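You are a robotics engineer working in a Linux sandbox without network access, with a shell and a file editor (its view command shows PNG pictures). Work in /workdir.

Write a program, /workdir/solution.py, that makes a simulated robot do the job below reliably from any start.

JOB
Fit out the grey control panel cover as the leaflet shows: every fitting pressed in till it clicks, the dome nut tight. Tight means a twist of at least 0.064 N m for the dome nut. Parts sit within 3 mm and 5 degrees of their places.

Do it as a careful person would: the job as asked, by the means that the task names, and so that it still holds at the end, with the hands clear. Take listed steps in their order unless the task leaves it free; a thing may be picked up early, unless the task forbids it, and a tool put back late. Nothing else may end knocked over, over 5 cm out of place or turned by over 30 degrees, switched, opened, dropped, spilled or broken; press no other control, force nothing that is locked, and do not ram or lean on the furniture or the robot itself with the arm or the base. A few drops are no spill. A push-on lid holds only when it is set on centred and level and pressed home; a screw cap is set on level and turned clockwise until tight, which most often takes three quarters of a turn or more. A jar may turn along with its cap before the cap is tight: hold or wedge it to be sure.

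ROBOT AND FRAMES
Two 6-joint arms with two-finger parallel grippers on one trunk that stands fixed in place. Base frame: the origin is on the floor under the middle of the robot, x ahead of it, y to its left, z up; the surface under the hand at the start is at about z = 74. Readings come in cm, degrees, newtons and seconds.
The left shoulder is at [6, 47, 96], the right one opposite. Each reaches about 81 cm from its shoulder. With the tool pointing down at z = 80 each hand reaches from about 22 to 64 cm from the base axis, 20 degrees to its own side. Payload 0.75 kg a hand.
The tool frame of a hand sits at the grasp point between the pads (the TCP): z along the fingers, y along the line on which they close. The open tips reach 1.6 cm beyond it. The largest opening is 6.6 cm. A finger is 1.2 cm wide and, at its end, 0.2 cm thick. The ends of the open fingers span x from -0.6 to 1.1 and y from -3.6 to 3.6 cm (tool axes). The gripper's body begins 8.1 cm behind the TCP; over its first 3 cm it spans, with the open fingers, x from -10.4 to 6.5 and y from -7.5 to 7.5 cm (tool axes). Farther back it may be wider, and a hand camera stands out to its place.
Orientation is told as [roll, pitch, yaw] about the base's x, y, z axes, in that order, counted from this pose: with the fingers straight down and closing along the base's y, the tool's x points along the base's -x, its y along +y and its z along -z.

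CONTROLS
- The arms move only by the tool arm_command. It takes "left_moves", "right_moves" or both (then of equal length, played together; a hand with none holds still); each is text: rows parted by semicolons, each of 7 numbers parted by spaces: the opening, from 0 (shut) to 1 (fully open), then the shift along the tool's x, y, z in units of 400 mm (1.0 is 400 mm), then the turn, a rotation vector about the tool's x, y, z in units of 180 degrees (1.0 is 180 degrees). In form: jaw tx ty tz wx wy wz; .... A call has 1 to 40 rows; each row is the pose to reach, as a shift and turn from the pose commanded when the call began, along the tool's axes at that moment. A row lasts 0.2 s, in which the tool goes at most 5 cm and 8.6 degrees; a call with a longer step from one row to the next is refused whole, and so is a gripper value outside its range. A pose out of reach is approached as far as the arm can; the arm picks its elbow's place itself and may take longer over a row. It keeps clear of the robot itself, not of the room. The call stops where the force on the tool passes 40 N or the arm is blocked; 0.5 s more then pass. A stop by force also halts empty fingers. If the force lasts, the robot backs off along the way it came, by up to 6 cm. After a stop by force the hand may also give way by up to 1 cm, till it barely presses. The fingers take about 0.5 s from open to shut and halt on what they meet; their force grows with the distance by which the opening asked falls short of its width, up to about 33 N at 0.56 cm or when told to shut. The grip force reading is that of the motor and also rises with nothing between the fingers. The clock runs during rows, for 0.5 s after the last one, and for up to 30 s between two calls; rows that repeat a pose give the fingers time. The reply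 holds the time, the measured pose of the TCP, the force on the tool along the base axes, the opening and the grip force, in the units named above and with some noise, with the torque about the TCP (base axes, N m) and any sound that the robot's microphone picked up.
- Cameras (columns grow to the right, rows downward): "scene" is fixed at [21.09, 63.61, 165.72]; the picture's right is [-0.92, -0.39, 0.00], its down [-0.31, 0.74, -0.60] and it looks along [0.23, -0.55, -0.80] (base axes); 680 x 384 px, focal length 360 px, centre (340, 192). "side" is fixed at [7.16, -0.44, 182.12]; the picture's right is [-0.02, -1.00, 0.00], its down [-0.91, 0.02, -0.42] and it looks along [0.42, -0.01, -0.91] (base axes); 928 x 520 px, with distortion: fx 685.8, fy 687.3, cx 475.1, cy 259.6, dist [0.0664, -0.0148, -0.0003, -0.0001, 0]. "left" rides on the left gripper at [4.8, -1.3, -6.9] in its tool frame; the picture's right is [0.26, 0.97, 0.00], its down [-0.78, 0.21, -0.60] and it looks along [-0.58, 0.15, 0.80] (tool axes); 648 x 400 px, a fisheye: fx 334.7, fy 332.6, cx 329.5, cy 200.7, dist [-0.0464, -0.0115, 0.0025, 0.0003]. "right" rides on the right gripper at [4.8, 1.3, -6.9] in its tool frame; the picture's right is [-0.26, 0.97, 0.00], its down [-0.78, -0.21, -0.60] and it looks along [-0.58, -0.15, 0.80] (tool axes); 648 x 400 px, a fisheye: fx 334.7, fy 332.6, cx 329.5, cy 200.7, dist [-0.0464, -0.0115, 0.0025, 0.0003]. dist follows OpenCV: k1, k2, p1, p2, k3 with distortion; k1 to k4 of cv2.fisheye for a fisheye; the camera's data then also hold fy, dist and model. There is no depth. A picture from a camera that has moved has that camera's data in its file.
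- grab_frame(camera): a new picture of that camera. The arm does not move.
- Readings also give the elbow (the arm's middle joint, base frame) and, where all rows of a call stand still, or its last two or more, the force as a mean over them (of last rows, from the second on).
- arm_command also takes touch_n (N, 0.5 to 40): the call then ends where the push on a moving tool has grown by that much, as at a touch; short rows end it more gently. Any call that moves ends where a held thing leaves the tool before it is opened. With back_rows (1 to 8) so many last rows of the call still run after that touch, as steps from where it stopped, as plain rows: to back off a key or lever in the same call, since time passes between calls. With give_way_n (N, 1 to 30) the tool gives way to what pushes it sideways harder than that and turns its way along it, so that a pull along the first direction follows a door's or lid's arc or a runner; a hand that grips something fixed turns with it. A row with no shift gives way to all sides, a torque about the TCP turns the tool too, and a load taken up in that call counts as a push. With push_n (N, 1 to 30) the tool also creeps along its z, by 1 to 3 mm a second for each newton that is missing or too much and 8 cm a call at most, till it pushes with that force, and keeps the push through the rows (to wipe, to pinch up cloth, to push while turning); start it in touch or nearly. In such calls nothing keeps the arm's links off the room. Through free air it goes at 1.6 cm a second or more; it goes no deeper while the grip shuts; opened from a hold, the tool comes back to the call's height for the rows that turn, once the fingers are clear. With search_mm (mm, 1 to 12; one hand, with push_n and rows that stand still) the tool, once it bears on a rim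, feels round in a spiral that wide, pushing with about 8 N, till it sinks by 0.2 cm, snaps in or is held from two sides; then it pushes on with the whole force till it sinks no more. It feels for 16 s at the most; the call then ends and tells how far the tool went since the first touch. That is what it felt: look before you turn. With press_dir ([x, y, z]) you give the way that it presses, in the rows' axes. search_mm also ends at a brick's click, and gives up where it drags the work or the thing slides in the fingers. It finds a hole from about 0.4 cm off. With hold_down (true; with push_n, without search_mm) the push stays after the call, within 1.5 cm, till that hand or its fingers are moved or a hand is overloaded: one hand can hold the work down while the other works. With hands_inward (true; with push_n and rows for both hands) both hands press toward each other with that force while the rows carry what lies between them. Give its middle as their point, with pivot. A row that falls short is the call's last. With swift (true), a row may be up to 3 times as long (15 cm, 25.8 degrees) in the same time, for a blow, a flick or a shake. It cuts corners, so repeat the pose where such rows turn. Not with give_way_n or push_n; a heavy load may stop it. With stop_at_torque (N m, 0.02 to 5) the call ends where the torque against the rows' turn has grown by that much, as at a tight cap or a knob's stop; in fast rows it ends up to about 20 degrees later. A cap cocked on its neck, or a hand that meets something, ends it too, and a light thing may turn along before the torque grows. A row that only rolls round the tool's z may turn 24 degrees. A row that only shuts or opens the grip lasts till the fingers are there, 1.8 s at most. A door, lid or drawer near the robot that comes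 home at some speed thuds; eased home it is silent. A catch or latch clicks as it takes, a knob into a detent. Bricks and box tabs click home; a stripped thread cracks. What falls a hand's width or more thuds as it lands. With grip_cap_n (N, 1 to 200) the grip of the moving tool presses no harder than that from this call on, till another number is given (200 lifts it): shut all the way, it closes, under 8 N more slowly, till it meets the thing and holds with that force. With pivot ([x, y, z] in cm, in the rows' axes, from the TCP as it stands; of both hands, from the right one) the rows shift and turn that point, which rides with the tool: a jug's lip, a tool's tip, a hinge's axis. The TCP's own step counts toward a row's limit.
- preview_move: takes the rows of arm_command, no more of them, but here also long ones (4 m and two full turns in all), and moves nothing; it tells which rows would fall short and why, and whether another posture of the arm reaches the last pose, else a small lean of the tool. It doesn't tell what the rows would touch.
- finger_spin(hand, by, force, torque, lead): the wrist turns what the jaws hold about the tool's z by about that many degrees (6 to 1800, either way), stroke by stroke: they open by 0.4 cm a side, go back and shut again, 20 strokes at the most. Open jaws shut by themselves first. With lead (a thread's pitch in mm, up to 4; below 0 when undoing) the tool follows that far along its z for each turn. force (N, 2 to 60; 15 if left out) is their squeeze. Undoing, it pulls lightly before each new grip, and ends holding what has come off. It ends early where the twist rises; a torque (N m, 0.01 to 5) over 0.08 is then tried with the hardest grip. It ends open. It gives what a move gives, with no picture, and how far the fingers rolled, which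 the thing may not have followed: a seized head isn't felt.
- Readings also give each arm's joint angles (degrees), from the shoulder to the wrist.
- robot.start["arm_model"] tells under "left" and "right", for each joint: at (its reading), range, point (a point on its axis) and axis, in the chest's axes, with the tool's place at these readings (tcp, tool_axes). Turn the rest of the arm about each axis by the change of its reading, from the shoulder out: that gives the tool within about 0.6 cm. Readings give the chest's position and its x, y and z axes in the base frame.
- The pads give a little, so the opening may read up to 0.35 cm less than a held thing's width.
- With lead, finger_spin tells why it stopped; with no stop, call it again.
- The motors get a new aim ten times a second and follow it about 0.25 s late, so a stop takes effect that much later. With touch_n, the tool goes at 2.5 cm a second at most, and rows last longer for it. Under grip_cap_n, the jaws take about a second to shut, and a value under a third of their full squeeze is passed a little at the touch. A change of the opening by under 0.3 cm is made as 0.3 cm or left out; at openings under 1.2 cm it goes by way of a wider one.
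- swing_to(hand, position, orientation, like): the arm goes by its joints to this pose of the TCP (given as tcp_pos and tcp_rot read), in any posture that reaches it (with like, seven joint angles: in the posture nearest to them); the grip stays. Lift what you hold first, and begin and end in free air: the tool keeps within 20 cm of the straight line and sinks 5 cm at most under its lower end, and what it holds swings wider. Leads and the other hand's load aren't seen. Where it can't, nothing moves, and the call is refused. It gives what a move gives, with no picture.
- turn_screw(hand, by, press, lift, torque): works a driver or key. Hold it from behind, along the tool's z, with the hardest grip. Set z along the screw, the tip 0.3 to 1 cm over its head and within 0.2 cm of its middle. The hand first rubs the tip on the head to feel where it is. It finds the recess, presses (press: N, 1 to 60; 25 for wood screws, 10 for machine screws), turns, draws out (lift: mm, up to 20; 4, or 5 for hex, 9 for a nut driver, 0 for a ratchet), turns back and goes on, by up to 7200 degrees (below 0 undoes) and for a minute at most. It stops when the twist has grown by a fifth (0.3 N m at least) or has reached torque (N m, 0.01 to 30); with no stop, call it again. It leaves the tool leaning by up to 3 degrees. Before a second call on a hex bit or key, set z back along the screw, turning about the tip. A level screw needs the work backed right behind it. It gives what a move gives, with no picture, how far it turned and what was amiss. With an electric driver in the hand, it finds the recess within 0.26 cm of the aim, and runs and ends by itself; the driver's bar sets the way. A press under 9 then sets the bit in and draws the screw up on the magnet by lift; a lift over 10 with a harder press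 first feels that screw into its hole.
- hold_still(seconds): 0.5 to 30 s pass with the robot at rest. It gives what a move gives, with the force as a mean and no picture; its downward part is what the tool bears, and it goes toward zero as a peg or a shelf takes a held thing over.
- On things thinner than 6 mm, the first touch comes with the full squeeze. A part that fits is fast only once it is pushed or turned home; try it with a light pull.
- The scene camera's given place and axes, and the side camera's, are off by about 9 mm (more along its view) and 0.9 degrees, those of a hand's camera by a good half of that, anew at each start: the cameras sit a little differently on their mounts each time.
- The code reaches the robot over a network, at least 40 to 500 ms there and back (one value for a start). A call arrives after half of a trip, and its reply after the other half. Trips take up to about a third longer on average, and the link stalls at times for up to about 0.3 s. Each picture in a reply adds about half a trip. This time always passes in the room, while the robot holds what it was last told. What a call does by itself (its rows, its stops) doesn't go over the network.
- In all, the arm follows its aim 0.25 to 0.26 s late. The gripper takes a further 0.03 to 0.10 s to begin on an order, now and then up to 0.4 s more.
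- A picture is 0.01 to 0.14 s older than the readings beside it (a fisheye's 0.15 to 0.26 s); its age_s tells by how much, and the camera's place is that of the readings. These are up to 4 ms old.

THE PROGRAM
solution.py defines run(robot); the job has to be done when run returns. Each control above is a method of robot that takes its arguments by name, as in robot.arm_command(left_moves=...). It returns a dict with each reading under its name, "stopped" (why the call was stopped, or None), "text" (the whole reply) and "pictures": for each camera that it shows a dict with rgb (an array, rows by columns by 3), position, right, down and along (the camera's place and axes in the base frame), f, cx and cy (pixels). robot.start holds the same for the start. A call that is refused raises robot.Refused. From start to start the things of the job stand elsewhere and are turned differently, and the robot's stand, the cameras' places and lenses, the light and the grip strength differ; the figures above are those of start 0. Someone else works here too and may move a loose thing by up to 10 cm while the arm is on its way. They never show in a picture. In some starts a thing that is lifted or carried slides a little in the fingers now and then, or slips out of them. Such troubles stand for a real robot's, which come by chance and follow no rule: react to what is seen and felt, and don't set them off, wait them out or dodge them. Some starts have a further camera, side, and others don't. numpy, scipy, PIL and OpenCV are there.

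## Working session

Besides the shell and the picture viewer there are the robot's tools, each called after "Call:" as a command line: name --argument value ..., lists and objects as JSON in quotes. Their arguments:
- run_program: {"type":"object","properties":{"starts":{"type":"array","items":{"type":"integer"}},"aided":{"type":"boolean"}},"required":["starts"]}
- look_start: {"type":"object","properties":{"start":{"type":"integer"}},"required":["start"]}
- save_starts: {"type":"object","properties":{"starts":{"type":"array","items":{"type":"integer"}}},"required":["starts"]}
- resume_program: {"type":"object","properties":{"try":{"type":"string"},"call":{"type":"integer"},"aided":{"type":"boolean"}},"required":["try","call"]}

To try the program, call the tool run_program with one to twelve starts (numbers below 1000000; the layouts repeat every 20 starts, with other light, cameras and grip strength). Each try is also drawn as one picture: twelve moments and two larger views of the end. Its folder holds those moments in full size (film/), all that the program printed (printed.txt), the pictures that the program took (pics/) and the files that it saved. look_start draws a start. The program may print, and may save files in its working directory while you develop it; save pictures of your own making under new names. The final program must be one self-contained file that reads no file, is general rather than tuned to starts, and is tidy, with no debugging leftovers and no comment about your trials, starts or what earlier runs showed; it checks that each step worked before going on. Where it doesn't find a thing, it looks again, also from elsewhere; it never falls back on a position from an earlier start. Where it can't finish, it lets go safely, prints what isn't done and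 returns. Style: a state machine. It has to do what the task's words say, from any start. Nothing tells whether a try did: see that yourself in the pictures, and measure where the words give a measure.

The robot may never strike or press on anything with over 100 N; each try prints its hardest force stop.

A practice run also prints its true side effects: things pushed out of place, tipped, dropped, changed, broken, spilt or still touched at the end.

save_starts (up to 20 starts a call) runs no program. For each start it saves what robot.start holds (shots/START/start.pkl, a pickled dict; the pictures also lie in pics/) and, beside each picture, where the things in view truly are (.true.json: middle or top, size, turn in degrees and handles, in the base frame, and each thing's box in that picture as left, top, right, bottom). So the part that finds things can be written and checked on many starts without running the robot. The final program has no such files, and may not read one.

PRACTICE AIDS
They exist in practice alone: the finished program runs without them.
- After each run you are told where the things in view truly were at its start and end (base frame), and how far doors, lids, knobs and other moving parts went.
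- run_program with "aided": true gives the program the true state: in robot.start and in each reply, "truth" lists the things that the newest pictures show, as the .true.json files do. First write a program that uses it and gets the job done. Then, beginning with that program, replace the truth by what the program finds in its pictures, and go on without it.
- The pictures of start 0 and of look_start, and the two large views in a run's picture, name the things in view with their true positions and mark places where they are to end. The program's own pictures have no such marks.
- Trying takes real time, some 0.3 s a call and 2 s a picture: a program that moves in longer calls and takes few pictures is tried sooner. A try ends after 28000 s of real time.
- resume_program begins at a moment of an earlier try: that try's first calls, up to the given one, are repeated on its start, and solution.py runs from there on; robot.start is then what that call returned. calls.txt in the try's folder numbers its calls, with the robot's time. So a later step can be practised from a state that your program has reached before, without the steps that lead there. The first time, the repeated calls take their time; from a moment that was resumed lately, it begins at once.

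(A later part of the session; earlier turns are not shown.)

```bash
cd /workdir; cat src/g_job.py
```

```text
# ----------------------------------------------------------------- the job

RELAY = (33.0, 3.0)                          # where one hand stands a fitting for the other
HANDLE = {"left": (-7.0, 4.0), "right": (-7.0, -4.5)}    # an empty pocket near a board's middle
ROLL = np.eye(6)[5]


def likeliest_hole(misses):
    """Where to try next, as an offset from the place where the hole was seen."""
    grid = np.mgrid[-0.4:0.401:0.025, -0.4:0.401:0.025]
    belief = (1 + (grid ** 2).sum(0) / 0.13 ** 2) ** -2
    for miss in misses:
        belief *= 1 - 0.85 * np.exp(-((grid - miss[:, None, None]) ** 2).sum(0) / 0.1 ** 2)
    chance = cv2.GaussianBlur(belief, (0, 0), 2.5)
    return grid.reshape(2, -1)[:, chance.argmax()]


def outward_from(side, point):
    """The level direction from a shoulder to a point."""
    direction = (point - SHOULDER[side]) * (1, 1, 0)
    return direction / np.linalg.norm(direction)


class Job:
    """The state machine. Each state is a method that returns the next state."""

    def __init__(self, robot):
        self.robot, self.bench = robot, Bench(robot)
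        self.arm = self.bench.arms["left"]
        self.part = self.plan = self.source = self.seat = None
        self.relay = None                    # where the fitting is to stand on the table first
        self.dragged = {}                    # how far boards have been drawn nearer
        self.misses, self.drift = [], np.zeros(2)

    # Helpers.

    def use(self, side):
        """Takes up work with one arm, with the other out of its way."""
        self.arm = self.bench.arms[side]
        self.park("left" if side == "right" else "right")
        return self.arm

    def park(self, side):
        arm, outward = self.bench.arms[side], OUTWARD[side]
        if outward * arm.tip[1] < 22:
            arm.travel(leaning(180 - 15 * outward, 0, (40, 36 * outward, 90)))

    def look(self, carrier, held=None):
        """A view of a board or the cover, and its pose (None if it isn't made out)."""
        for _ in range(2):
            view = View(self.robot, self.arm)
            masks = silhouettes(view.picture, held.whole, self.arm.mount @ held.pose, 10) if held else ()
            pose = self.bench.measure(view, carrier, masks=masks)
            sketch(view, carrier)  # dev
            note(carrier, "%.2f" % view.drawing.score, "surprise %.1f" % getattr(view, "surprise", -1))  # dev
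            if pose is not None:
                break
        return view, pose

    def holding(self):
        squash = 1.4 if self.part.kind == "grommet" else 0.45
        return -squash < self.arm.opening - self.plan.grasp.width < 0.45

    def raised(self, height):
        """The hand's pose with the held fitting so high above its seat."""
        return shift(z=height) @ self.seat @ inverse(self.part.pose)

    def offset(self):
        """The twist from the seat to the held fitting, in the base's axes."""
        at = shift(*self.seat[:3, 3])
        return to_twist(inverse(at) @ self.arm.pose @ self.part.pose @ inverse(self.seat) @ at)

    def snapped(self):
        return self.arm.sounds[-1:] == ["snap"]

    def bear_down(self, most):
        """Pushes straight down, harder and harder, until a snap is heard."""
        arm, rest, force = self.arm, self.arm.aim, 0
        while not self.snapped() and force < most:
            harder = force + (6 if force else 12)
            reply = arm.send([rest + arm.yielding((0, 0, -f)) for f in np.r_[np.linspace(force, harder, 4)[1:], harder]])
            force = harder
            note("force", force, arm.tip, arm.force)  # dev
            if reply["stopped"]:
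                return
        if force:
            arm.send([rest + arm.yielding((0, 0, -force / 2)), rest, rest])

    def slide_board(self, side, by):
        """Draws a board along with the shut fingertips in an empty pocket."""
        arm = self.use(side)

        def hand(height, moved=0.0):
            pocket = apply(board, (*HANDLE[side], height)) + moved * by
            heading = math.degrees(math.atan2(*(SHOULDER[side] - pocket)[1::-1]))
            poses = [leaning(heading, lean, pocket) for lean in (0, -10, -20)]
            return next((pose for pose in poses if stretch(side, pose) < 56.5), poses[-1])

        board, arm.jaw = self.bench.survey.place(side), 0.0
        arm.travel(hand(1.5))
        board = self.look(side)[1]
        if board is None:
            return False
        arm.move(hand(0.5), 0.5)
        start = hand(-0.65)
        arm.reach(start)
        note("hooked", arm.tip - apply(start, FINGERTIP), arm.force)  # dev
        before = arm.tip
        arm.reach(shift(*by) @ start, 0.4)
        note("drawn", arm.tip - before, "for", by, arm.force)  # dev
        arm.relax()
        moved = (arm.tip - before) * (1, 1, 0)
        arm.move(shift(z=5.0) @ arm.pose)
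        self.bench.survey.locate(side, (*(board[:3, 3] + moved), yaw_of(board)), (0.7, 0.7, 0.05, 4.0))
        return self.look(side)[1] is not None

    # States.

    def survey(self):
        bench = self.bench
        for side, arm in bench.arms.items():
            arm.travel(leaning(180, -5, (46, 28 * OUTWARD[side] + 5, 101)), height=101)
        for side, arm in bench.arms.items():
            view = View(self.robot, arm)
            ok = bench.calibrate(view)
            note("calibrated", ok)  # dev
            for carrier in (side, "cover"):
                pose = bench.measure(view, carrier, bench.search(view, carrier) if "left" in (side, carrier) or carrier == side else None)
                sketch(view, carrier)  # dev
                note(side, carrier, "%.2f" % view.drawing.score, bench.survey.state[12:])  # dev
        return self.choose

    def choose(self):
        bench = self.bench
        waiting = [part for part in bench.parts if not part.done]
        for side, by in self.dragged.items():
            if not any(part.carrier == side for part in waiting):
                del self.dragged[side]
                self.slide_board(side, -by)
                break
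        if not waiting:
            return self.finish
        part = self.part = min(waiting, key=lambda p: (p.step, p.carrier != "table", p.carrier != self.arm.side))
        source, seat = bench.where(part), bench.survey.place("cover") @ part.seat
        self.plan, self.relay = plan_move(part, bench.arms, source, seat), None
        if self.plan.cost > 9 and part.carrier != "table":
            for yaw in range(-30, 31, 15) if not part.round else (0,):
                stand = level(*RELAY, TABLE + part.size.peg, yaw)
                first, second = plan_move(part, bench.arms, source, stand), plan_move(part, bench.arms, stand, seat)
                total = 4 + 0.4 * first.cost + second.cost
                if total < self.plan.cost:
                    self.plan, self.relay = first._replace(cost=total), stand
        note("PLAN", part.kind, self.plan.side, "%.1f" % self.plan.cost, self.plan.grasp, "relay" if self.relay is not None else "")  # dev
        if part.carrier in BOARDS and part.carrier not in self.dragged and part.step > 4 and (
                self.plan.side is None or stretch(self.plan.side, hand_on(source @ self.plan.source, self.plan.grasp)) > 58):
            return self.draw_nearer
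        if self.plan.side is None:
            return self.give_up
        self.use(self.plan.side)
        return self.approach

    def draw_nearer(self):
        side, place = self.part.carrier, self.bench.where(self.part)[:3, 3]
        distance = np.clip(math.dist(place[:2], SHOULDER[side][:2]) - 56.0, 2.0, 10.0)
        self.dragged[side] = -distance * outward_from(side, apply(self.bench.survey.place(side), (*HANDLE[side], 0)))
        return self.choose if self.slide_board(side, self.dragged[side]) else self.give_up

    def approach(self):
        bench, part, arm, plan = self.bench, self.part, self.arm, self.plan
        arm.jaw = min(plan.grasp.width + 1.4, FULL_OPENING)
        above = shift(z=part.size.height + 1.0)
        arm.travel(above @ hand_on(bench.where(part) @ plan.source, plan.grasp))
        for _ in range(3):
            if part.carrier == "table":
                view = View(self.robot, arm)
                self.source, score = bench.loose(view, part, (0.3, 0.3, 0.02, 0.1, 0.1, 0.01 if part.round else 4))
            else:
                view, base = self.look(part.carrier)
                if base is None:
                    return self.give_up
                self.source, score = bench.refine(view, part, base, (0.1, 0.1, 0.01, 0.1, 0.1, 0.01 if part.round else 2))
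            sketch(view, "part")  # dev
            goal = hand_on(self.source @ plan.source, plan.grasp)
            miss = to_twist(inverse(shift(*arm.tip)) @ arm.pose @ inverse(above @ goal) @ shift(*arm.tip))
            note("part %.2f" % score, "off", to_twist(inverse(bench.where(part)) @ self.source), "miss", miss)  # dev
            if score < 0.25:
                return self.give_up
            if np.abs(miss[:3]).max() < 0.6 and np.abs(miss[3:]).max() < 2.5:
                break
            arm.move(above @ goal, 0.5)
        if np.hypot(*miss[:2]) > 0.25:
            arm.move(shift(z=-0.6) @ above @ goal)
        arm.settle(goal, 0.15, 0.13, 3)
        note("down", arm.tip - apply(goal, FINGERTIP))  # dev
        return self.grasp

    def grasp(self):
        part, arm, plan = self.part, self.arm, self.plan
        arm.grip(0, grip_cap_n={"grommet": 6, "nut": 20}.get(part.kind, 200))
        note("opening", arm.opening, "for", plan.grasp.width)  # dev
        if not self.holding():
            return self.give_up
        # The pads square the fitting up between them; along them it stays where it was.
        meant = hand_on(self.source @ plan.source, plan.grasp) @ shift(*FINGERTIP)
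        slip = to_twist(inverse(arm.pose @ shift(*FINGERTIP)) @ meant)
        note("slip", slip)  # dev
        part.carrier = arm.side + " hand"
        part.pose = (shift(*FINGERTIP) @ from_twist(slip * (1, 0, 1, 0, 1, 0)) @ shift(*-FINGERTIP)
                     @ inverse(hand_on(np.eye(4), plan.grasp)))
        self.misses, self.drift = [], np.zeros(2)
        return self.carry

    def carry(self):
        part, arm = self.part, self.arm
        place = self.bench.survey.place("cover") @ part.seat if self.relay is None else self.relay
        if part.kind == "nut":               # leave the wrist room to turn it
            rolls = [backward(arm.side, place @ choice @ inverse(part.pose))[5] for choice in turns(part)]
            self.plan = self.plan._replace(target=turns(part)[np.abs(np.add(rolls, 125)).argmin()])
        self.seat = place @ self.plan.target
        lift = arm.line(arm.pose, shift(z=part.size.peg + 0.6) @ arm.pose, 0.5)
        arm.travel(self.raised(1.2 if self.relay is not None else max(part.size.peg, 0.6) + 1.2), path=lift)
        return self.aim if self.holding() else self.give_up

    def aim(self):
        bench, part, arm = self.bench, self.part, self.arm
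        view, cover = self.look("cover", part) if self.relay is None else (View(self.robot, arm), None)
        held, score = bench.in_hand(view, part, (0.25, 0.03, 0.25, 0.5, 1.5, 0.5))
        sketch(view, "held")  # dev
        note("held %.2f" % score, "slid", to_twist(inverse(part.pose) @ held))  # dev
        if self.relay is not None:
            return self.stand
        if cover is None:
            return self.give_up
        self.seat = cover @ part.seat @ self.plan.target
        note("vs survey", to_twist(inverse(bench.survey.place("cover") @ part.seat) @ cover @ part.seat), "off", self.offset())  # dev
        arm.sounds.clear()
        return self.screw if part.kind == "nut" else self.insert

    def stand(self):
        part, arm = self.part, self.arm
        arm.move(self.raised(0.5))
        arm.reach(self.raised(-0.3), 0.15)
        note("stood", self.offset())  # dev
        arm.relax()
        pose = arm.pose @ part.pose @ inverse(self.plan.target)
        part.carrier, part.pose = "table", level(*pose[:2, 3], self.seat[2, 3], 0 if part.round else yaw_of(pose))
        arm.grip(self.plan.grasp.width + 1.4)
        arm.move(shift(z=part.size.height + 1.0) @ arm.pose)
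        return self.choose

    def peck(self, level, depth):
        """Comes down on the likeliest place of the hole, always from the same side so
        that the joints' friction acts alike. Returns how far below `level` it got."""
        arm, aside = self.arm, likeliest_hole(self.misses)
        outward = outward_from(arm.side, self.seat[:3, 3])
        back = -0.35 * outward + 0.25 * np.cross(outward, (0, 0, 1))
        heights = [0.9, 0.9, 0.7, 0.5, 0.35, 0.2] + list(np.linspace(0.05, -depth, 2 + int(depth / 0.2)))
        path = [shift(*(np.r_[aside - self.drift, 0] + share * back)) @ self.raised(level + height)
                for share, height in itertools.zip_longest((1, 1, 0.4), heights, fillvalue=0)]
        lift = shift(z=max(level + 0.6 - self.offset()[2], 0.0)) @ arm.pose
        arm.follow([arm.joints_for(pose) for pose in [lift] + path])
        landed = self.offset()
        note("peck", aside, "landed", landed, "depth %.2f" % (level - landed[2]), "Fz %.0f" % arm.force[2])  # dev
        self.drift += 0.4 * np.clip(landed[:2] - aside, -0.2, 0.2)
        self.misses.append(landed[:2])
        return level - landed[2]

    def insert(self):
        arm, peg = self.arm, self.part.size.peg
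        depth = self.peck(peg, 0.55 if self.part.kind == "grommet" else 0.7)
        if not self.holding():
            return self.give_up
        if self.snapped() or depth > 0.4 or (depth > 0.25 and arm.force[2] < 7):
            return self.press
        if len(self.misses) % 5:
            return self.insert
        arm.move(self.raised(peg + 1.4), 0.4)
        return self.aim if len(self.misses) < 15 else self.give_up

    def press(self):
        part, arm = self.part, self.arm
        arm.reach(shift(*self.offset()[:2]) @ self.raised(-0.1))
        note("home", self.offset())  # dev
        if part.kind not in ("grommet", "bezel", "window", "collar"):
            self.bear_down(24)
        part.done = self.snapped() or part.kind == "collar"
        return self.release

    def push(self):
        bench, part = self.bench, self.part
        plan = plan_push(part, bench.arms, self.seat)
        note("PUSH", plan.side, "%.1f" % plan.cost, plan.grasp)  # dev
        arm = self.use(plan.side)
        arm.jaw, goal = plan.grasp.width, hand_on(self.seat, plan.grasp)
        arm.travel(shift(z=1.2) @ goal, height=self.seat[2, 3] + part.size.height + 2.0)
        arm.move(shift(z=0.6) @ goal)
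        note("above", arm.tip - apply(goal, FINGERTIP))  # dev
        arm.sounds.clear()
        arm.reach(goal)
        note("on", arm.tip - apply(goal, FINGERTIP), arm.force)  # dev
        self.bear_down(30)
        note("RESULT pushed", part.kind, self.snapped())  # dev
        part.done = True
        arm.move(shift(z=2.0) @ arm.pose)
        return self.choose

    def screw(self):
        arm = self.arm
        arm.settle(self.raised(1.25), 0.08, 0.2, 3)
        note("above", self.offset())  # dev
        arm.reach(self.raised(0.25), 0.15)
        note("landed", self.offset(), arm.force)  # dev
        turned, tight = 0.0, False
        for _ in range(7):
            start = arm.joints[5]
            step = 10.0 if turned < 800 else 6.0
            reply = arm.send([arm.aim + ROLL * a for a in np.arange(step, 150 - start, step)], stop_at_torque=0.13)
            turned += arm.joints[5] - start
            note("turned %.0f" % turned, self.offset()[:3], arm.force, reply[arm.side + "_wrist_torque"], arm.opening)  # dev
            if reply["stopped"]:
                for _ in range(6):
                    before = arm.joints[5]
                    reply = arm.send([arm.aim + ROLL * 1.2] * 4)
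                    twist = reply[arm.side + "_wrist_torque"][2]
                    note("twist", twist, "lag %.2f" % (arm.aim[5] - arm.joints[5]), "moved %.2f" % (arm.joints[5] - before))  # dev
                    tight = twist > 0.2
                    if tight:
                        break
            if tight:
                break
            if arm.joints[5] > 100:
                arm.relax()
                arm.grip(self.plan.grasp.width + 1.4)
                arm.send([arm.aim - ROLL * 300] * 2)
                arm.grip(0)
                note("regrip", self.offset()[:3], arm.opening)  # dev
            arm.send([arm.aim + arm.yielding((0, 0, -6))] * 2)
        note("RESULT nut", tight, turned, arm.sounds)  # dev
        self.part.done = True
        return self.release

    def release(self):
        part, arm = self.part, self.arm
        arm.relax()
        arm.grip(self.plan.grasp.width + 1.0)
        note("RESULT", part.kind, part.done, len(self.misses), arm.sounds)  # dev
        part.carrier, part.pose = "cover", part.seat
        arm.move(shift(z=part.size.height + 1.0) @ arm.pose)
        view, cover = self.look("cover")
        if cover is not None:  # dev
            pose, score = self.bench.refine(view, part, cover, (0.1, 0.1, 0.3, 2, 2, 0.01 if part.round else 2), True)  # dev
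            note("seated %.2f" % score, to_twist(inverse(cover @ part.seat) @ pose))  # dev
            sketch(view, "seated")  # dev
        return self.choose if part.done else self.push

    def give_up(self):
        part, arm = self.part, self.arm
        note("RESULT GIVE UP", part.kind, part.carrier, arm.opening)  # dev
        self.robot.grab_frame(camera=arm.side)
        self.robot.grab_frame(camera="side" if "side" in self.robot.start["pictures"] else "scene")
        if "hand" in part.carrier and arm.opening > 0.5:
            arm.travel(leaning(180, 0, (25, 15 * OUTWARD[arm.side], 77)))
        arm.grip(FULL_OPENING)
        arm.travel(leaning(180, 0, (*np.clip(arm.tip[:2] - (3, 0), (25, -50), (48, 50)), 95)), height=95)
        self.robot.grab_frame(camera=arm.side)
        part.done, part.carrier = True, "lost"
        return self.choose

    def finish(self):
        for side in self.bench.arms:
            self.park(side)
        return None
```

```bash
cd /workdir; cat src/a_geom.py src/b_model.py src/d_arms.py
```

```text
# ---------------------------------------------------------------- geometry
# Poses are 4 x 4 matrices; lengths are in cm and angles in degrees.

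DOWN = np.diag([-1.0, 1.0, -1.0])           # tool axes at roll = pitch = yaw = 0


def turn(axis, angle):
    """Rotation matrix about the x (0), y (1) or z (2) axis."""
    c, s = math.cos(math.radians(angle)), math.sin(math.radians(angle))
    i, j = (axis + 1) % 3, (axis + 2) % 3
    m = np.eye(3)
    m[i, i], m[i, j], m[j, i], m[j, j] = c, -s, s, c
    return m


def frame(rotation=None, origin=(0.0, 0.0, 0.0)):
    m = np.eye(4)
    if rotation is not None:
        m[:3, :3] = rotation
    m[:3, 3] = origin
    return m


def shift(x=0.0, y=0.0, z=0.0):
    return frame(None, (x, y, z))


def level(x, y, z, yaw=0.0):
    return frame(turn(2, yaw), (x, y, z))


def inverse(m):
    return frame(m[:3, :3].T, -m[:3, :3].T @ m[:3, 3])


def apply(m, points):
    return np.asarray(points, float) @ m[:3, :3].T + m[:3, 3]


def to_twist(m):
    """Shift and rotation vector of a pose, as six numbers."""
    return np.r_[m[:3, 3], Rotation.from_matrix(m[:3, :3]).as_rotvec(degrees=True)]


def from_twist(twist):
    return frame(Rotation.from_rotvec(twist[3:], degrees=True).as_matrix(), twist[:3])


def yaw_of(m):
    return math.degrees(math.atan2(m[1, 0] - m[0, 1], m[0, 0] + m[1, 1]))


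def tilt_of(m):
    return math.degrees(math.acos(min(1.0, max(-1.0, m[2, 2]))))


def wrap(angle, period=360.0):
    return (angle + period / 2) % period - period / 2


def leaning(heading, lean, tip):
    """Tool pose with the fingers' ends at `tip`. The camera's side of the hand
    faces `heading`, and the fingers slant that way by `lean`."""
    axes = turn(2, heading) @ turn(1, -lean) @ DOWN @ turn(2, 180)
    return frame(axes, np.asarray(tip, float) - axes @ FINGERTIP)


def between(a, b, fraction):
    """The pose that lies part of the way from a to b."""
    axes = a[:3, :3] @ from_twist(to_twist(inverse(a) @ b) * fraction)[:3, :3]
    return frame(axes, a[:3, 3] + (b[:3, 3] - a[:3, 3]) * fraction)


# The joints, from the shoulder out: waist, upper arm, elbow, forearm roll, wrist pitch, wrist roll.
UPPER_ARM, FOREARM, HAND = 30.594, 30.0, 19.974
SHOULDER = {"left": np.array([6.0, 47.0, 96.0]), "right": np.array([6.0, -47.0, 96.0])}
WRIST_TO_TOOL = np.array([[0.0, 0, 1], [0, 1, 0], [-1, 0, 0]])


def forward(side, q):
    upper = turn(2, q[0]) @ turn(1, q[1])
    fore = upper @ turn(1, q[2])
    hand = fore @ turn(0, q[3]) @ turn(1, q[4]) @ turn(0, q[5])
    return frame(hand @ WRIST_TO_TOOL,
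                 SHOULDER[side] + UPPER_ARM * upper[:, 0] + FOREARM * fore[:, 0] + HAND * hand[:, 0])


def stretch(side, pose):
    """Distance from the shoulder to the wrist."""
    return np.linalg.norm(pose[:3, 3] - HAND * pose[:3, 2] - SHOULDER[side])


def backward(side, pose):
    """Joint angles for a tool pose, with the elbow up and the wrist bent down."""
    wrist = pose[:3, 3] - HAND * pose[:3, 2] - SHOULDER[side]
    distance = np.linalg.norm(wrist)
    bend = math.acos(np.clip((distance ** 2 - UPPER_ARM ** 2 - FOREARM ** 2) / (2 * UPPER_ARM * FOREARM), -1, 0.995))
    rise = math.asin(wrist[2] / distance) + math.atan2(FOREARM * math.sin(bend), UPPER_ARM + FOREARM * math.cos(bend))
    arm = np.degrees([math.atan2(wrist[1], wrist[0]), -rise, bend])
    m = (turn(2, arm[0]) @ turn(1, arm[1] + arm[2])).T @ pose[:3, :3] @ WRIST_TO_TOOL.T
    return np.r_[arm, np.degrees([math.atan2(m[1, 0], -m[2, 0]), math.acos(np.clip(m[0, 0], -1, 1)),
                                  math.atan2(m[0, 1], m[0, 2])])]


def tip_jacobian(side, q):
    """Shift of the fingers' ends for a degree of each joint (3 x 6)."""
    tips = [apply(forward(side, q + step), FINGERTIP) for step in np.vstack([np.zeros(6), 0.01 * np.eye(6)])]
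    return (np.array(tips[1:]) - tips[0]).T / 0.01
# ------------------------------------------------------------------ shapes
# A fitting's frame lies in the middle of the face that it rests on, with z up
# and x as on its board. Boards and cover have theirs on their top face.

COLOURS = {
    "table": (124, 143, 116), "finger": (42, 38, 34), "cover": (215, 195, 175), "dark": (35, 22, 12),
    "board": (196, 150, 105), "board side": (99, 77, 56), "glass": (53, 71, 64), "green": (70, 143, 63),
    "black": (70, 61, 57), "black side": (38, 29, 23), "white": (283, 278, 264), "white side": (181, 154, 129),
    "steel": (279, 254, 227), "steel side": (149, 126, 103), "grey": (119, 112, 108), "grey side": (64, 56, 51),
    "orange": (265, 156, 67), "orange side": (137, 61, 11), "blue": (93, 124, 190), "blue side": (39, 43, 60),
    "teal": (69, 166, 159), "teal side": (48, 89, 78), "yellow": (269, 211, 43), "yellow side": (170, 120, 9),
    "red": (202, 53, 41), "red side": (116, 43, 25),
}

Patch = namedtuple("Patch", "shapes colour trust", defaults=(1.0,))


def disc(z, radius, corners=28):
    angles = np.linspace(0, 2 * np.pi, corners, endpoint=False)
    radius *= 1.004 if corners > 8 else 1.0
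    return np.column_stack([radius * np.cos(angles), radius * np.sin(angles), np.full(corners, float(z))])


def oblong(z, half_x, half_y, corner=0.0):
    points = []
    for quarter, (sx, sy) in enumerate(((1, 1), (-1, 1), (-1, -1), (1, -1))):
        for a in np.linspace(0, np.pi / 2, 1 if corner == 0 else 3 if corner < 0.5 else 5) + quarter * np.pi / 2:
            points.append((sx * (half_x - corner) + corner * np.cos(a), sy * (half_y - corner) + corner * np.sin(a), z))
    return np.array(points, float)


def at_height(points, z):
    return points * (1, 1, 0) + (0, 0, z)


def block(top, base, colour, trust=1.0):
    return [Patch([np.vstack([top, at_height(top, base)])], colour + " side", 0.6 * trust), Patch([top], colour, trust)]


def bore(top, base, colour="dark"):
    return [Patch([top, at_height(top, base)], colour)]


def placed(patches, pose):
    return [p._replace(shapes=[apply(pose, s) for s in p.shapes]) for p in patches]


def lamp(colour):
    rings = [disc(0.885 + 0.775 * math.sin(a), 0.935 * math.cos(a)) for a in np.radians([0, 20, 40, 60, 78])]
    return [Patch([np.vstack([disc(0.3, 0.935)] + rings)], colour)]


LOOKS = {
    "rivet": block(disc(0.95, 0.775), 0, "blue"),
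    "grille": block(oblong(0.93, 2.0, 2.77, 0.1), 0, "white")
    + [Patch([oblong(0.93, 0.14, 2.18) + (0.597 * k, 0, 0)], "black side", 0.5) for k in range(-2, 3)],
    "grommet": block(disc(0.98, 1.345), 0, "black"),
    "red lamp": lamp("red"), "yellow lamp": lamp("yellow"), "green lamp": lamp("green"),
    "key": block(oblong(0.89, 1.165, 1.55, 0.12), 0, "black") + block(oblong(1.28, 0.735, 1.12, 0.1), 0.89, "orange"),
    "gland": block(oblong(0.92, 1.27, 1.27, 0.15), 0, "grey") + block(disc(1.82, 0.8), 0.92, "grey", 0.5)
    + [Patch([disc(1.82, 0.365)], "black side", 0.3)],
    "collar": block(disc(0.88, 2.185), 0, "yellow") + [Patch([disc(0.88, 0.92)], "yellow side")]
    + bore(disc(0.88, 0.92), -0.6),
    "bezel": block(oblong(0.955, 2.775, 4.48, 0.3), 0, "black") + bore(oblong(0.955, 1.59, 3.19), -0.8, "board side"),
    "nut": [Patch([np.vstack([disc(0, 1.37, 6), disc(0.67, 1.37, 6), disc(1.8, 1.15)])], "steel side", 0.5),
            Patch([disc(1.8, 1.15)], "steel"), Patch([disc(1.8, 0.38)], "board side")],
    "stop button": [Patch([np.vstack([disc(0.3, 1.585), disc(1.5, 1.585)])], "red side"),
                    Patch([np.vstack([disc(1.5, 1.585), disc(1.8, 0.8)])], "red")],
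    "window": block(oblong(0.9, 2.075, 3.75, 0.15), 0, "teal") + [Patch([oblong(0.9, 1.485, 3.21)], "glass")],
}

BOARDS = {
    "left": placed(block(oblong(0, 12.16, 10.46, 0.8), -2, "board", 0.5), shift(-7.53, 6.01)),
    "right": placed(block(oblong(0, 12.16, 10.46, 0.8), -2, "board", 0.5), shift(-7.53, -6.01)),
}
COVER = [Patch([oblong(0, 10.27, 17.3, 1.7)], "cover", 0.2)]

# The fittings in the leaflet's order: step, kind, board, place on it, place in the cover.
KIT = (
    (2, "rivet", "left", (-17.3, -1.0), (7.8, 14.8)), (2, "rivet", "left", (-17.5, 4.0), (-7.8, 14.8)),
    (2, "rivet", "right", (-17.3, 1.0), (7.8, -14.8)), (2, "rivet", "right", (-17.3, -4.0), (-7.8, -14.8)),
    (3, "grille", "left", (0.0, 0.0), (5.3, 9.5)), (3, "grommet", "left", (-7.0, 11.0), (0.0, 13.5)),
    (3, "grille", "right", (0.0, 0.0), (5.3, -9.5)), (3, "grommet", "right", (-7.0, -4.5), (0.0, -13.5)),
    (4, "red lamp", "right", (-7.0, 1.5), (-0.6, 4.5)), (4, "green lamp", "left", (-7.0, 4.0), (-0.6, -4.5)),
    (4, "yellow lamp", "left", (-7.0, -1.5), (-0.6, 0.0)),
    (5, "key", "left", (-12.3, -0.5), (-6.2, 2.6)), (5, "key", "right", (-12.3, 0.5), (-6.2, -2.6)),
    (6, "gland", "left", (-12.7, 6.0), (-5.2, 9.0)), (6, "bezel", "left", (0.0, 10.5), (5.3, 0.0)),
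    (6, "collar", "right", (-8.0, -12.2), (-5.2, -9.0)),
    (7, "nut", "left", (-15.0, 12.2), (-5.2, 9.0)), (7, "stop button", "right", (-15.5, -11.5), (-5.2, -9.0)),
    (7, "window", "right", (0.0, -11.0), (5.3, 0.0)),
)
HOLES = {
    "rivet": disc(0, 0.395), "grille": oblong(0, 1.52, 2.42), "grommet": disc(0, 0.96), "red lamp": disc(0, 0.77),
    "yellow lamp": disc(0, 0.77), "green lamp": disc(0, 0.77), "key": oblong(0, 0.865, 1.27),
    "gland": oblong(0, 0.915, 0.915), "bezel": oblong(0, 2.11, 3.93), "collar": disc(0, 1.36),
    "stop button": disc(0, 0.92), "window": oblong(0, 1.59, 3.19),
}


def peg(kind, length):
    """The part of a fitting that goes into its hole."""
    rim = HOLES[kind] - 0.045 * np.sign(HOLES[kind]) if len(HOLES[kind]) == 4 else HOLES[kind]
    if len(rim) > 4:
        rim = rim * (1 - 0.045 / np.linalg.norm(rim[0]))
    colour = LOOKS[kind][0].colour
    return [Patch([np.vstack([rim, at_height(rim, -length)])], colour, 0.6)]


FINGERTIP = np.array([0.28, 0.0, 1.62])      # middle of the fingers' ends, in the tool's frame


def fingers(opening):
    """Both fingers in the tool's frame: a wedge, its round knuckle and its root."""
    wedge = [(x, y, 1.62) for x in (0.78, -0.22) for y in (0.0, 0.17)]
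    wedge += [(1.93, 0.62, -4.09), (1.82, 2.47, -3.65), (-3.31, 0.85, -6.93), (-3.31, 2.8, -6.93),
              (1.24, 0.8, -6.13), (1.24, 2.8, -6.13)]
    knuckle = [(1.62 + 1.08 * math.cos(a), y, -5.02 + 1.08 * math.sin(a))
               for a in np.radians([-60, -30, 0, 20, 40, 60, 80, 180]) for y in (0.75, 2.53)]
    root = [(x, y, z) for x, z in ((1.85, -6.1), (-2.1, -5.9), (-2.3, -9.0), (1.85, -8.0)) for y in (0.9, 3.5)]
    return [Patch([(np.array(points) + (0, opening / 2, 0)) * (1, side, 1)], "finger", trust)
            for side in (1, -1) for points, trust in ((wedge, 1.0), (knuckle, 0.3), (root, 0.0))]
# -------------------------------------------------------------------- arms

FULL_OPENING = 6.59
CRUISE = 85.5                                # height of the fingertips on their way
SAG = np.array([0.0, -0.35, -0.15, 0.0, 0.0, 0.0])       # how far a motor's aim leads its joint at rest
PLAY = np.array([0.1, 0.85, 0.5, 0.15, 0.25, 0.15])      # and by how much more while it moves
STIFFNESS = np.array([43.0, 265.0, 227.0, 10.4, 37.0, 10.4])     # of the joints, N m per radian


class Survey:
    """A Kalman filter over the zero errors of the joints and over the places
    (x, y, z, yaw) of the two boards and the cover."""

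    ZEROS = {"left": slice(0, 6), "right": slice(6, 12)}
    PLACES = {"left": slice(12, 16), "right": slice(16, 20), "cover": slice(20, 24)}
    NOISE = np.array([0.1, 0.1, 0.1, 0.3, 0.3, 0.3])

    def __init__(self):
        self.state = np.zeros(24)
        self.covariance = np.diag(np.r_[np.tile([1.5, 1.2, 1.5, 3.0, 3.0, 2.0], 2), np.ones(12)] ** 2)

    def zero(self, side):
        return self.state[self.ZEROS[side]]

    def place(self, name):
        return level(*self.state[self.PLACES[name]])

    def locate(self, name, place, spread):
        """Forgets where a thing was and starts again from a rough place."""
        slot = self.PLACES[name]
        self.state[slot] = place
        self.covariance[slot, :] = self.covariance[:, slot] = 0.0
        self.covariance[slot, slot] = np.diag(np.square(spread))

    def _mismatch(self, state, arm, name, seen):
        """The twist about the fingertips from where a thing should be to where it was seen."""
        hand = forward(arm.side, arm.joints + state[self.ZEROS[arm.side]])
        pivot = shift(*apply(hand, FINGERTIP))
        return to_twist(inverse(pivot) @ hand @ seen @ inverse(level(*state[self.PLACES[name]])) @ pivot)

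    def _slope(self, state, arm, name, seen):
        base, slope = self._mismatch(state, arm, name, seen), np.zeros((6, 24))
        for i in np.r_[self.ZEROS[arm.side], self.PLACES[name]]:
            slope[:, i] = (self._mismatch(state + 1e-4 * np.eye(24)[i], arm, name, seen) - base) / 1e-4
        return base, slope

    def spread(self, arm, name):
        """How far a thing may be seen off its place, as a twist about the fingertips."""
        _, slope = self._slope(self.state, arm, name, inverse(arm.pose) @ self.place(name))
        return np.sqrt(np.diag(slope @ self.covariance @ slope.T) + self.NOISE ** 2)

    def loosen(self, name, distance):
        """Allows for a thing having been nudged."""
        slot = self.PLACES[name]
        self.covariance[slot, slot] += np.diag(np.square([distance, distance, 0.0, 3 * distance]))

    def surprise(self, arm, name, seen, covariance):
        """How many standard deviations lie between a sighting and what was expected."""
        mismatch, slope = self._slope(self.state, arm, name, seen)
        total = slope @ self.covariance @ slope.T + covariance + np.diag(self.NOISE ** 2)
        return math.sqrt(mismatch @ np.linalg.solve(total, mismatch))

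    def update(self, arm, name, seen, covariance):
        state = self.state
        for _ in range(3):
            mismatch, slope = self._slope(state, arm, name, seen)
            total = slope @ self.covariance @ slope.T + covariance + np.diag(self.NOISE ** 2)
            gain = self.covariance @ slope.T @ np.linalg.inv(total)
            state = self.state - gain @ (mismatch + slope @ (self.state - state))
        self.state, self.covariance = state, self.covariance - gain @ total @ gain.T


class Arm:
    """One arm. Goals are true poses: the joints' zero errors and their
    friction are allowed for on the way to the motors."""

    def __init__(self, robot, side, survey):
        self.robot, self.side, self.survey = robot, side, survey
        self.read(robot.start)
        self.aim, self.slack = self.joints + SAG, np.zeros(6)
        self.jaw = min(self.opening, FULL_OPENING)
        self.mount = None                    # the tool's pose in its camera's frame
        self.sounds = []                     # fittings snapping in and popping out

    def read(self, reply):
        axes = Rotation.from_euler("xyz", reply[self.side + "_tcp_rot"], degrees=True).as_matrix() @ DOWN
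        self.reading = frame(axes, reply[self.side + "_tcp_pos"])
        self.joints = backward(self.side, self.reading)
        self.opening = reply[self.side + "_gripper_width"]
        self.force = np.array(reply.get(self.side + "_mean force", reply[self.side + "_ft_force"]))

    @property
    def pose(self):
        return forward(self.side, self.joints + self.survey.zero(self.side))

    @property
    def tip(self):
        return apply(self.pose, FINGERTIP)

    def joints_for(self, pose):
        return backward(self.side, pose) - self.survey.zero(self.side)

    def send(self, aims, **options):
        """Plays the motors' aims as rows, with more rows where a step is too long."""
        path = [(self.aim, forward(self.side, self.aim))]
        for aim in aims:
            start = path[-1][0]
            step = to_twist(inverse(path[-1][1]) @ forward(self.side, aim))
            most = 22.0 if np.array_equal(aim[:5], start[:5]) else 7.8
            count = 1 + int(max(np.linalg.norm(step[:3]) / 4.5, np.linalg.norm(step[3:]) / most))
            path += [(q, forward(self.side, q)) for q in np.linspace(start, aim, count + 1)[1:]]
        for first in range(0, len(path) - 1, 40):
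            base, rows = inverse(path[first][1]), []
            for self.aim, pose in path[first + 1:first + 41]:
                twist = to_twist(base @ pose) / (40, 40, 40, 180, 180, 180)
                rows.append(" ".join(f"{value:.6f}" for value in (self.jaw / FULL_OPENING, *twist)))
            reply = self.robot.arm_command(**{self.side + "_moves": ";".join(rows)}, **options)
            self.read(reply)
            self.sounds += [sound for sound in ("snap", "pop") if sound in reply["text"].partition("heard")[2]]
            if reply["stopped"]:
                self.aim = self.joints + SAG + PLAY * self.slack
                break
        return reply

    def follow(self, path, **options):
        """Moves through a list of joint readings, leading each joint by its friction."""
        previous, aims = self.joints, []
        for q in path:
            self.slack = np.clip(self.slack + (q - previous) / (0.03 + 0.1 * PLAY), -1, 1)
            aims.append(q + SAG + PLAY * self.slack)
            previous = q
        return self.send(aims + aims[-1:], **options)

    def glide(self, path):
        """Follows a path that ends in free air, and learns from where the joints come to rest."""
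        before = self.joints
        reply = self.follow(path)
        lead = self.aim - self.joints - SAG
        stuck = np.abs(self.joints - before) < 0.1
        self.slack = np.where(stuck, np.clip(lead / PLAY, -1, 1), self.slack)
        far = np.abs(self.joints - before).max() > 8
        self.aim = self.aim - (0.8 if far else 0.4) * (lead - PLAY * self.slack)
        return reply

    def line(self, start, goal, step):
        distance = np.linalg.norm(to_twist(inverse(start) @ goal) * (1, 1, 1, 0.4, 0.4, 0.4))
        distance = max(distance, 0.35 * np.abs(backward(self.side, goal) - backward(self.side, start))[:3].max())
        return [self.joints_for(between(start, goal, f)) for f in np.linspace(0, 1, 2 + int(distance / step))[1:]]

    def move(self, goal, step=1.0):
        """Goes straight to a pose in free air."""
        return self.glide(self.line(self.pose, goal, step))

    def reach(self, goal, step=0.2):
        """Goes straight and slowly to a pose, expecting to touch something."""
        return self.follow(self.line(self.pose, goal, step))

    def relax(self):
        """Stops pushing."""
        self.slack = np.zeros(6)
        return self.send([self.joints + SAG] * 2)

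    def settle(self, goal, sideways, upward, tries=4):
        """Goes straight to a pose, and again until the fingertips are that near it."""
        for _ in range(tries):
            self.move(goal)
            miss = self.tip - apply(goal, FINGERTIP)
            if np.hypot(*miss[:2]) < sideways and abs(miss[2]) < upward:
                return True
        return False

    def travel(self, goal, height=CRUISE, path=()):
        """Rises, swings over by the joints and comes down on the goal from above."""
        start = forward(self.side, path[-1] + self.survey.zero(self.side)) if len(path) else self.pose
        low, high = (apply(p, FINGERTIP)[2] for p in (start, goal))
        up, over = shift(z=max(height - low, 0.0)) @ start, shift(z=max(height - high, 1.0)) @ goal
        a, b = backward(self.side, up), backward(self.side, over)
        count = 3 + int(max(np.linalg.norm(up[:3, 3] - over[:3, 3]) / 3.2, np.abs(b - a).max() / 6.0))
        swing = [forward(self.side, a + (b - a) * (f - 0.1 * math.sin(2 * math.pi * f)))
                 for f in np.linspace(0, 1, count + 1)[1:]]
        swing = [self.joints_for(shift(z=max(height - apply(p, FINGERTIP)[2], 0.0)) @ p) for p in swing]
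        down = self.line(over, goal, 1.5)
        return self.glide(list(path) + self.line(start, up, 2.0) + swing + down + down[-1:])

    def grip(self, opening, rows=2, **options):
        self.jaw = min(opening, FULL_OPENING)
        return self.send([self.aim] * rows, **options)

    def yielding(self, force):
        """How far the joints give, in degrees, when the fingertips push with a force (N)."""
        lever = tip_jacobian(self.side, self.joints) * 0.573
        return np.degrees(lever.T @ force / STIFFNESS)
```

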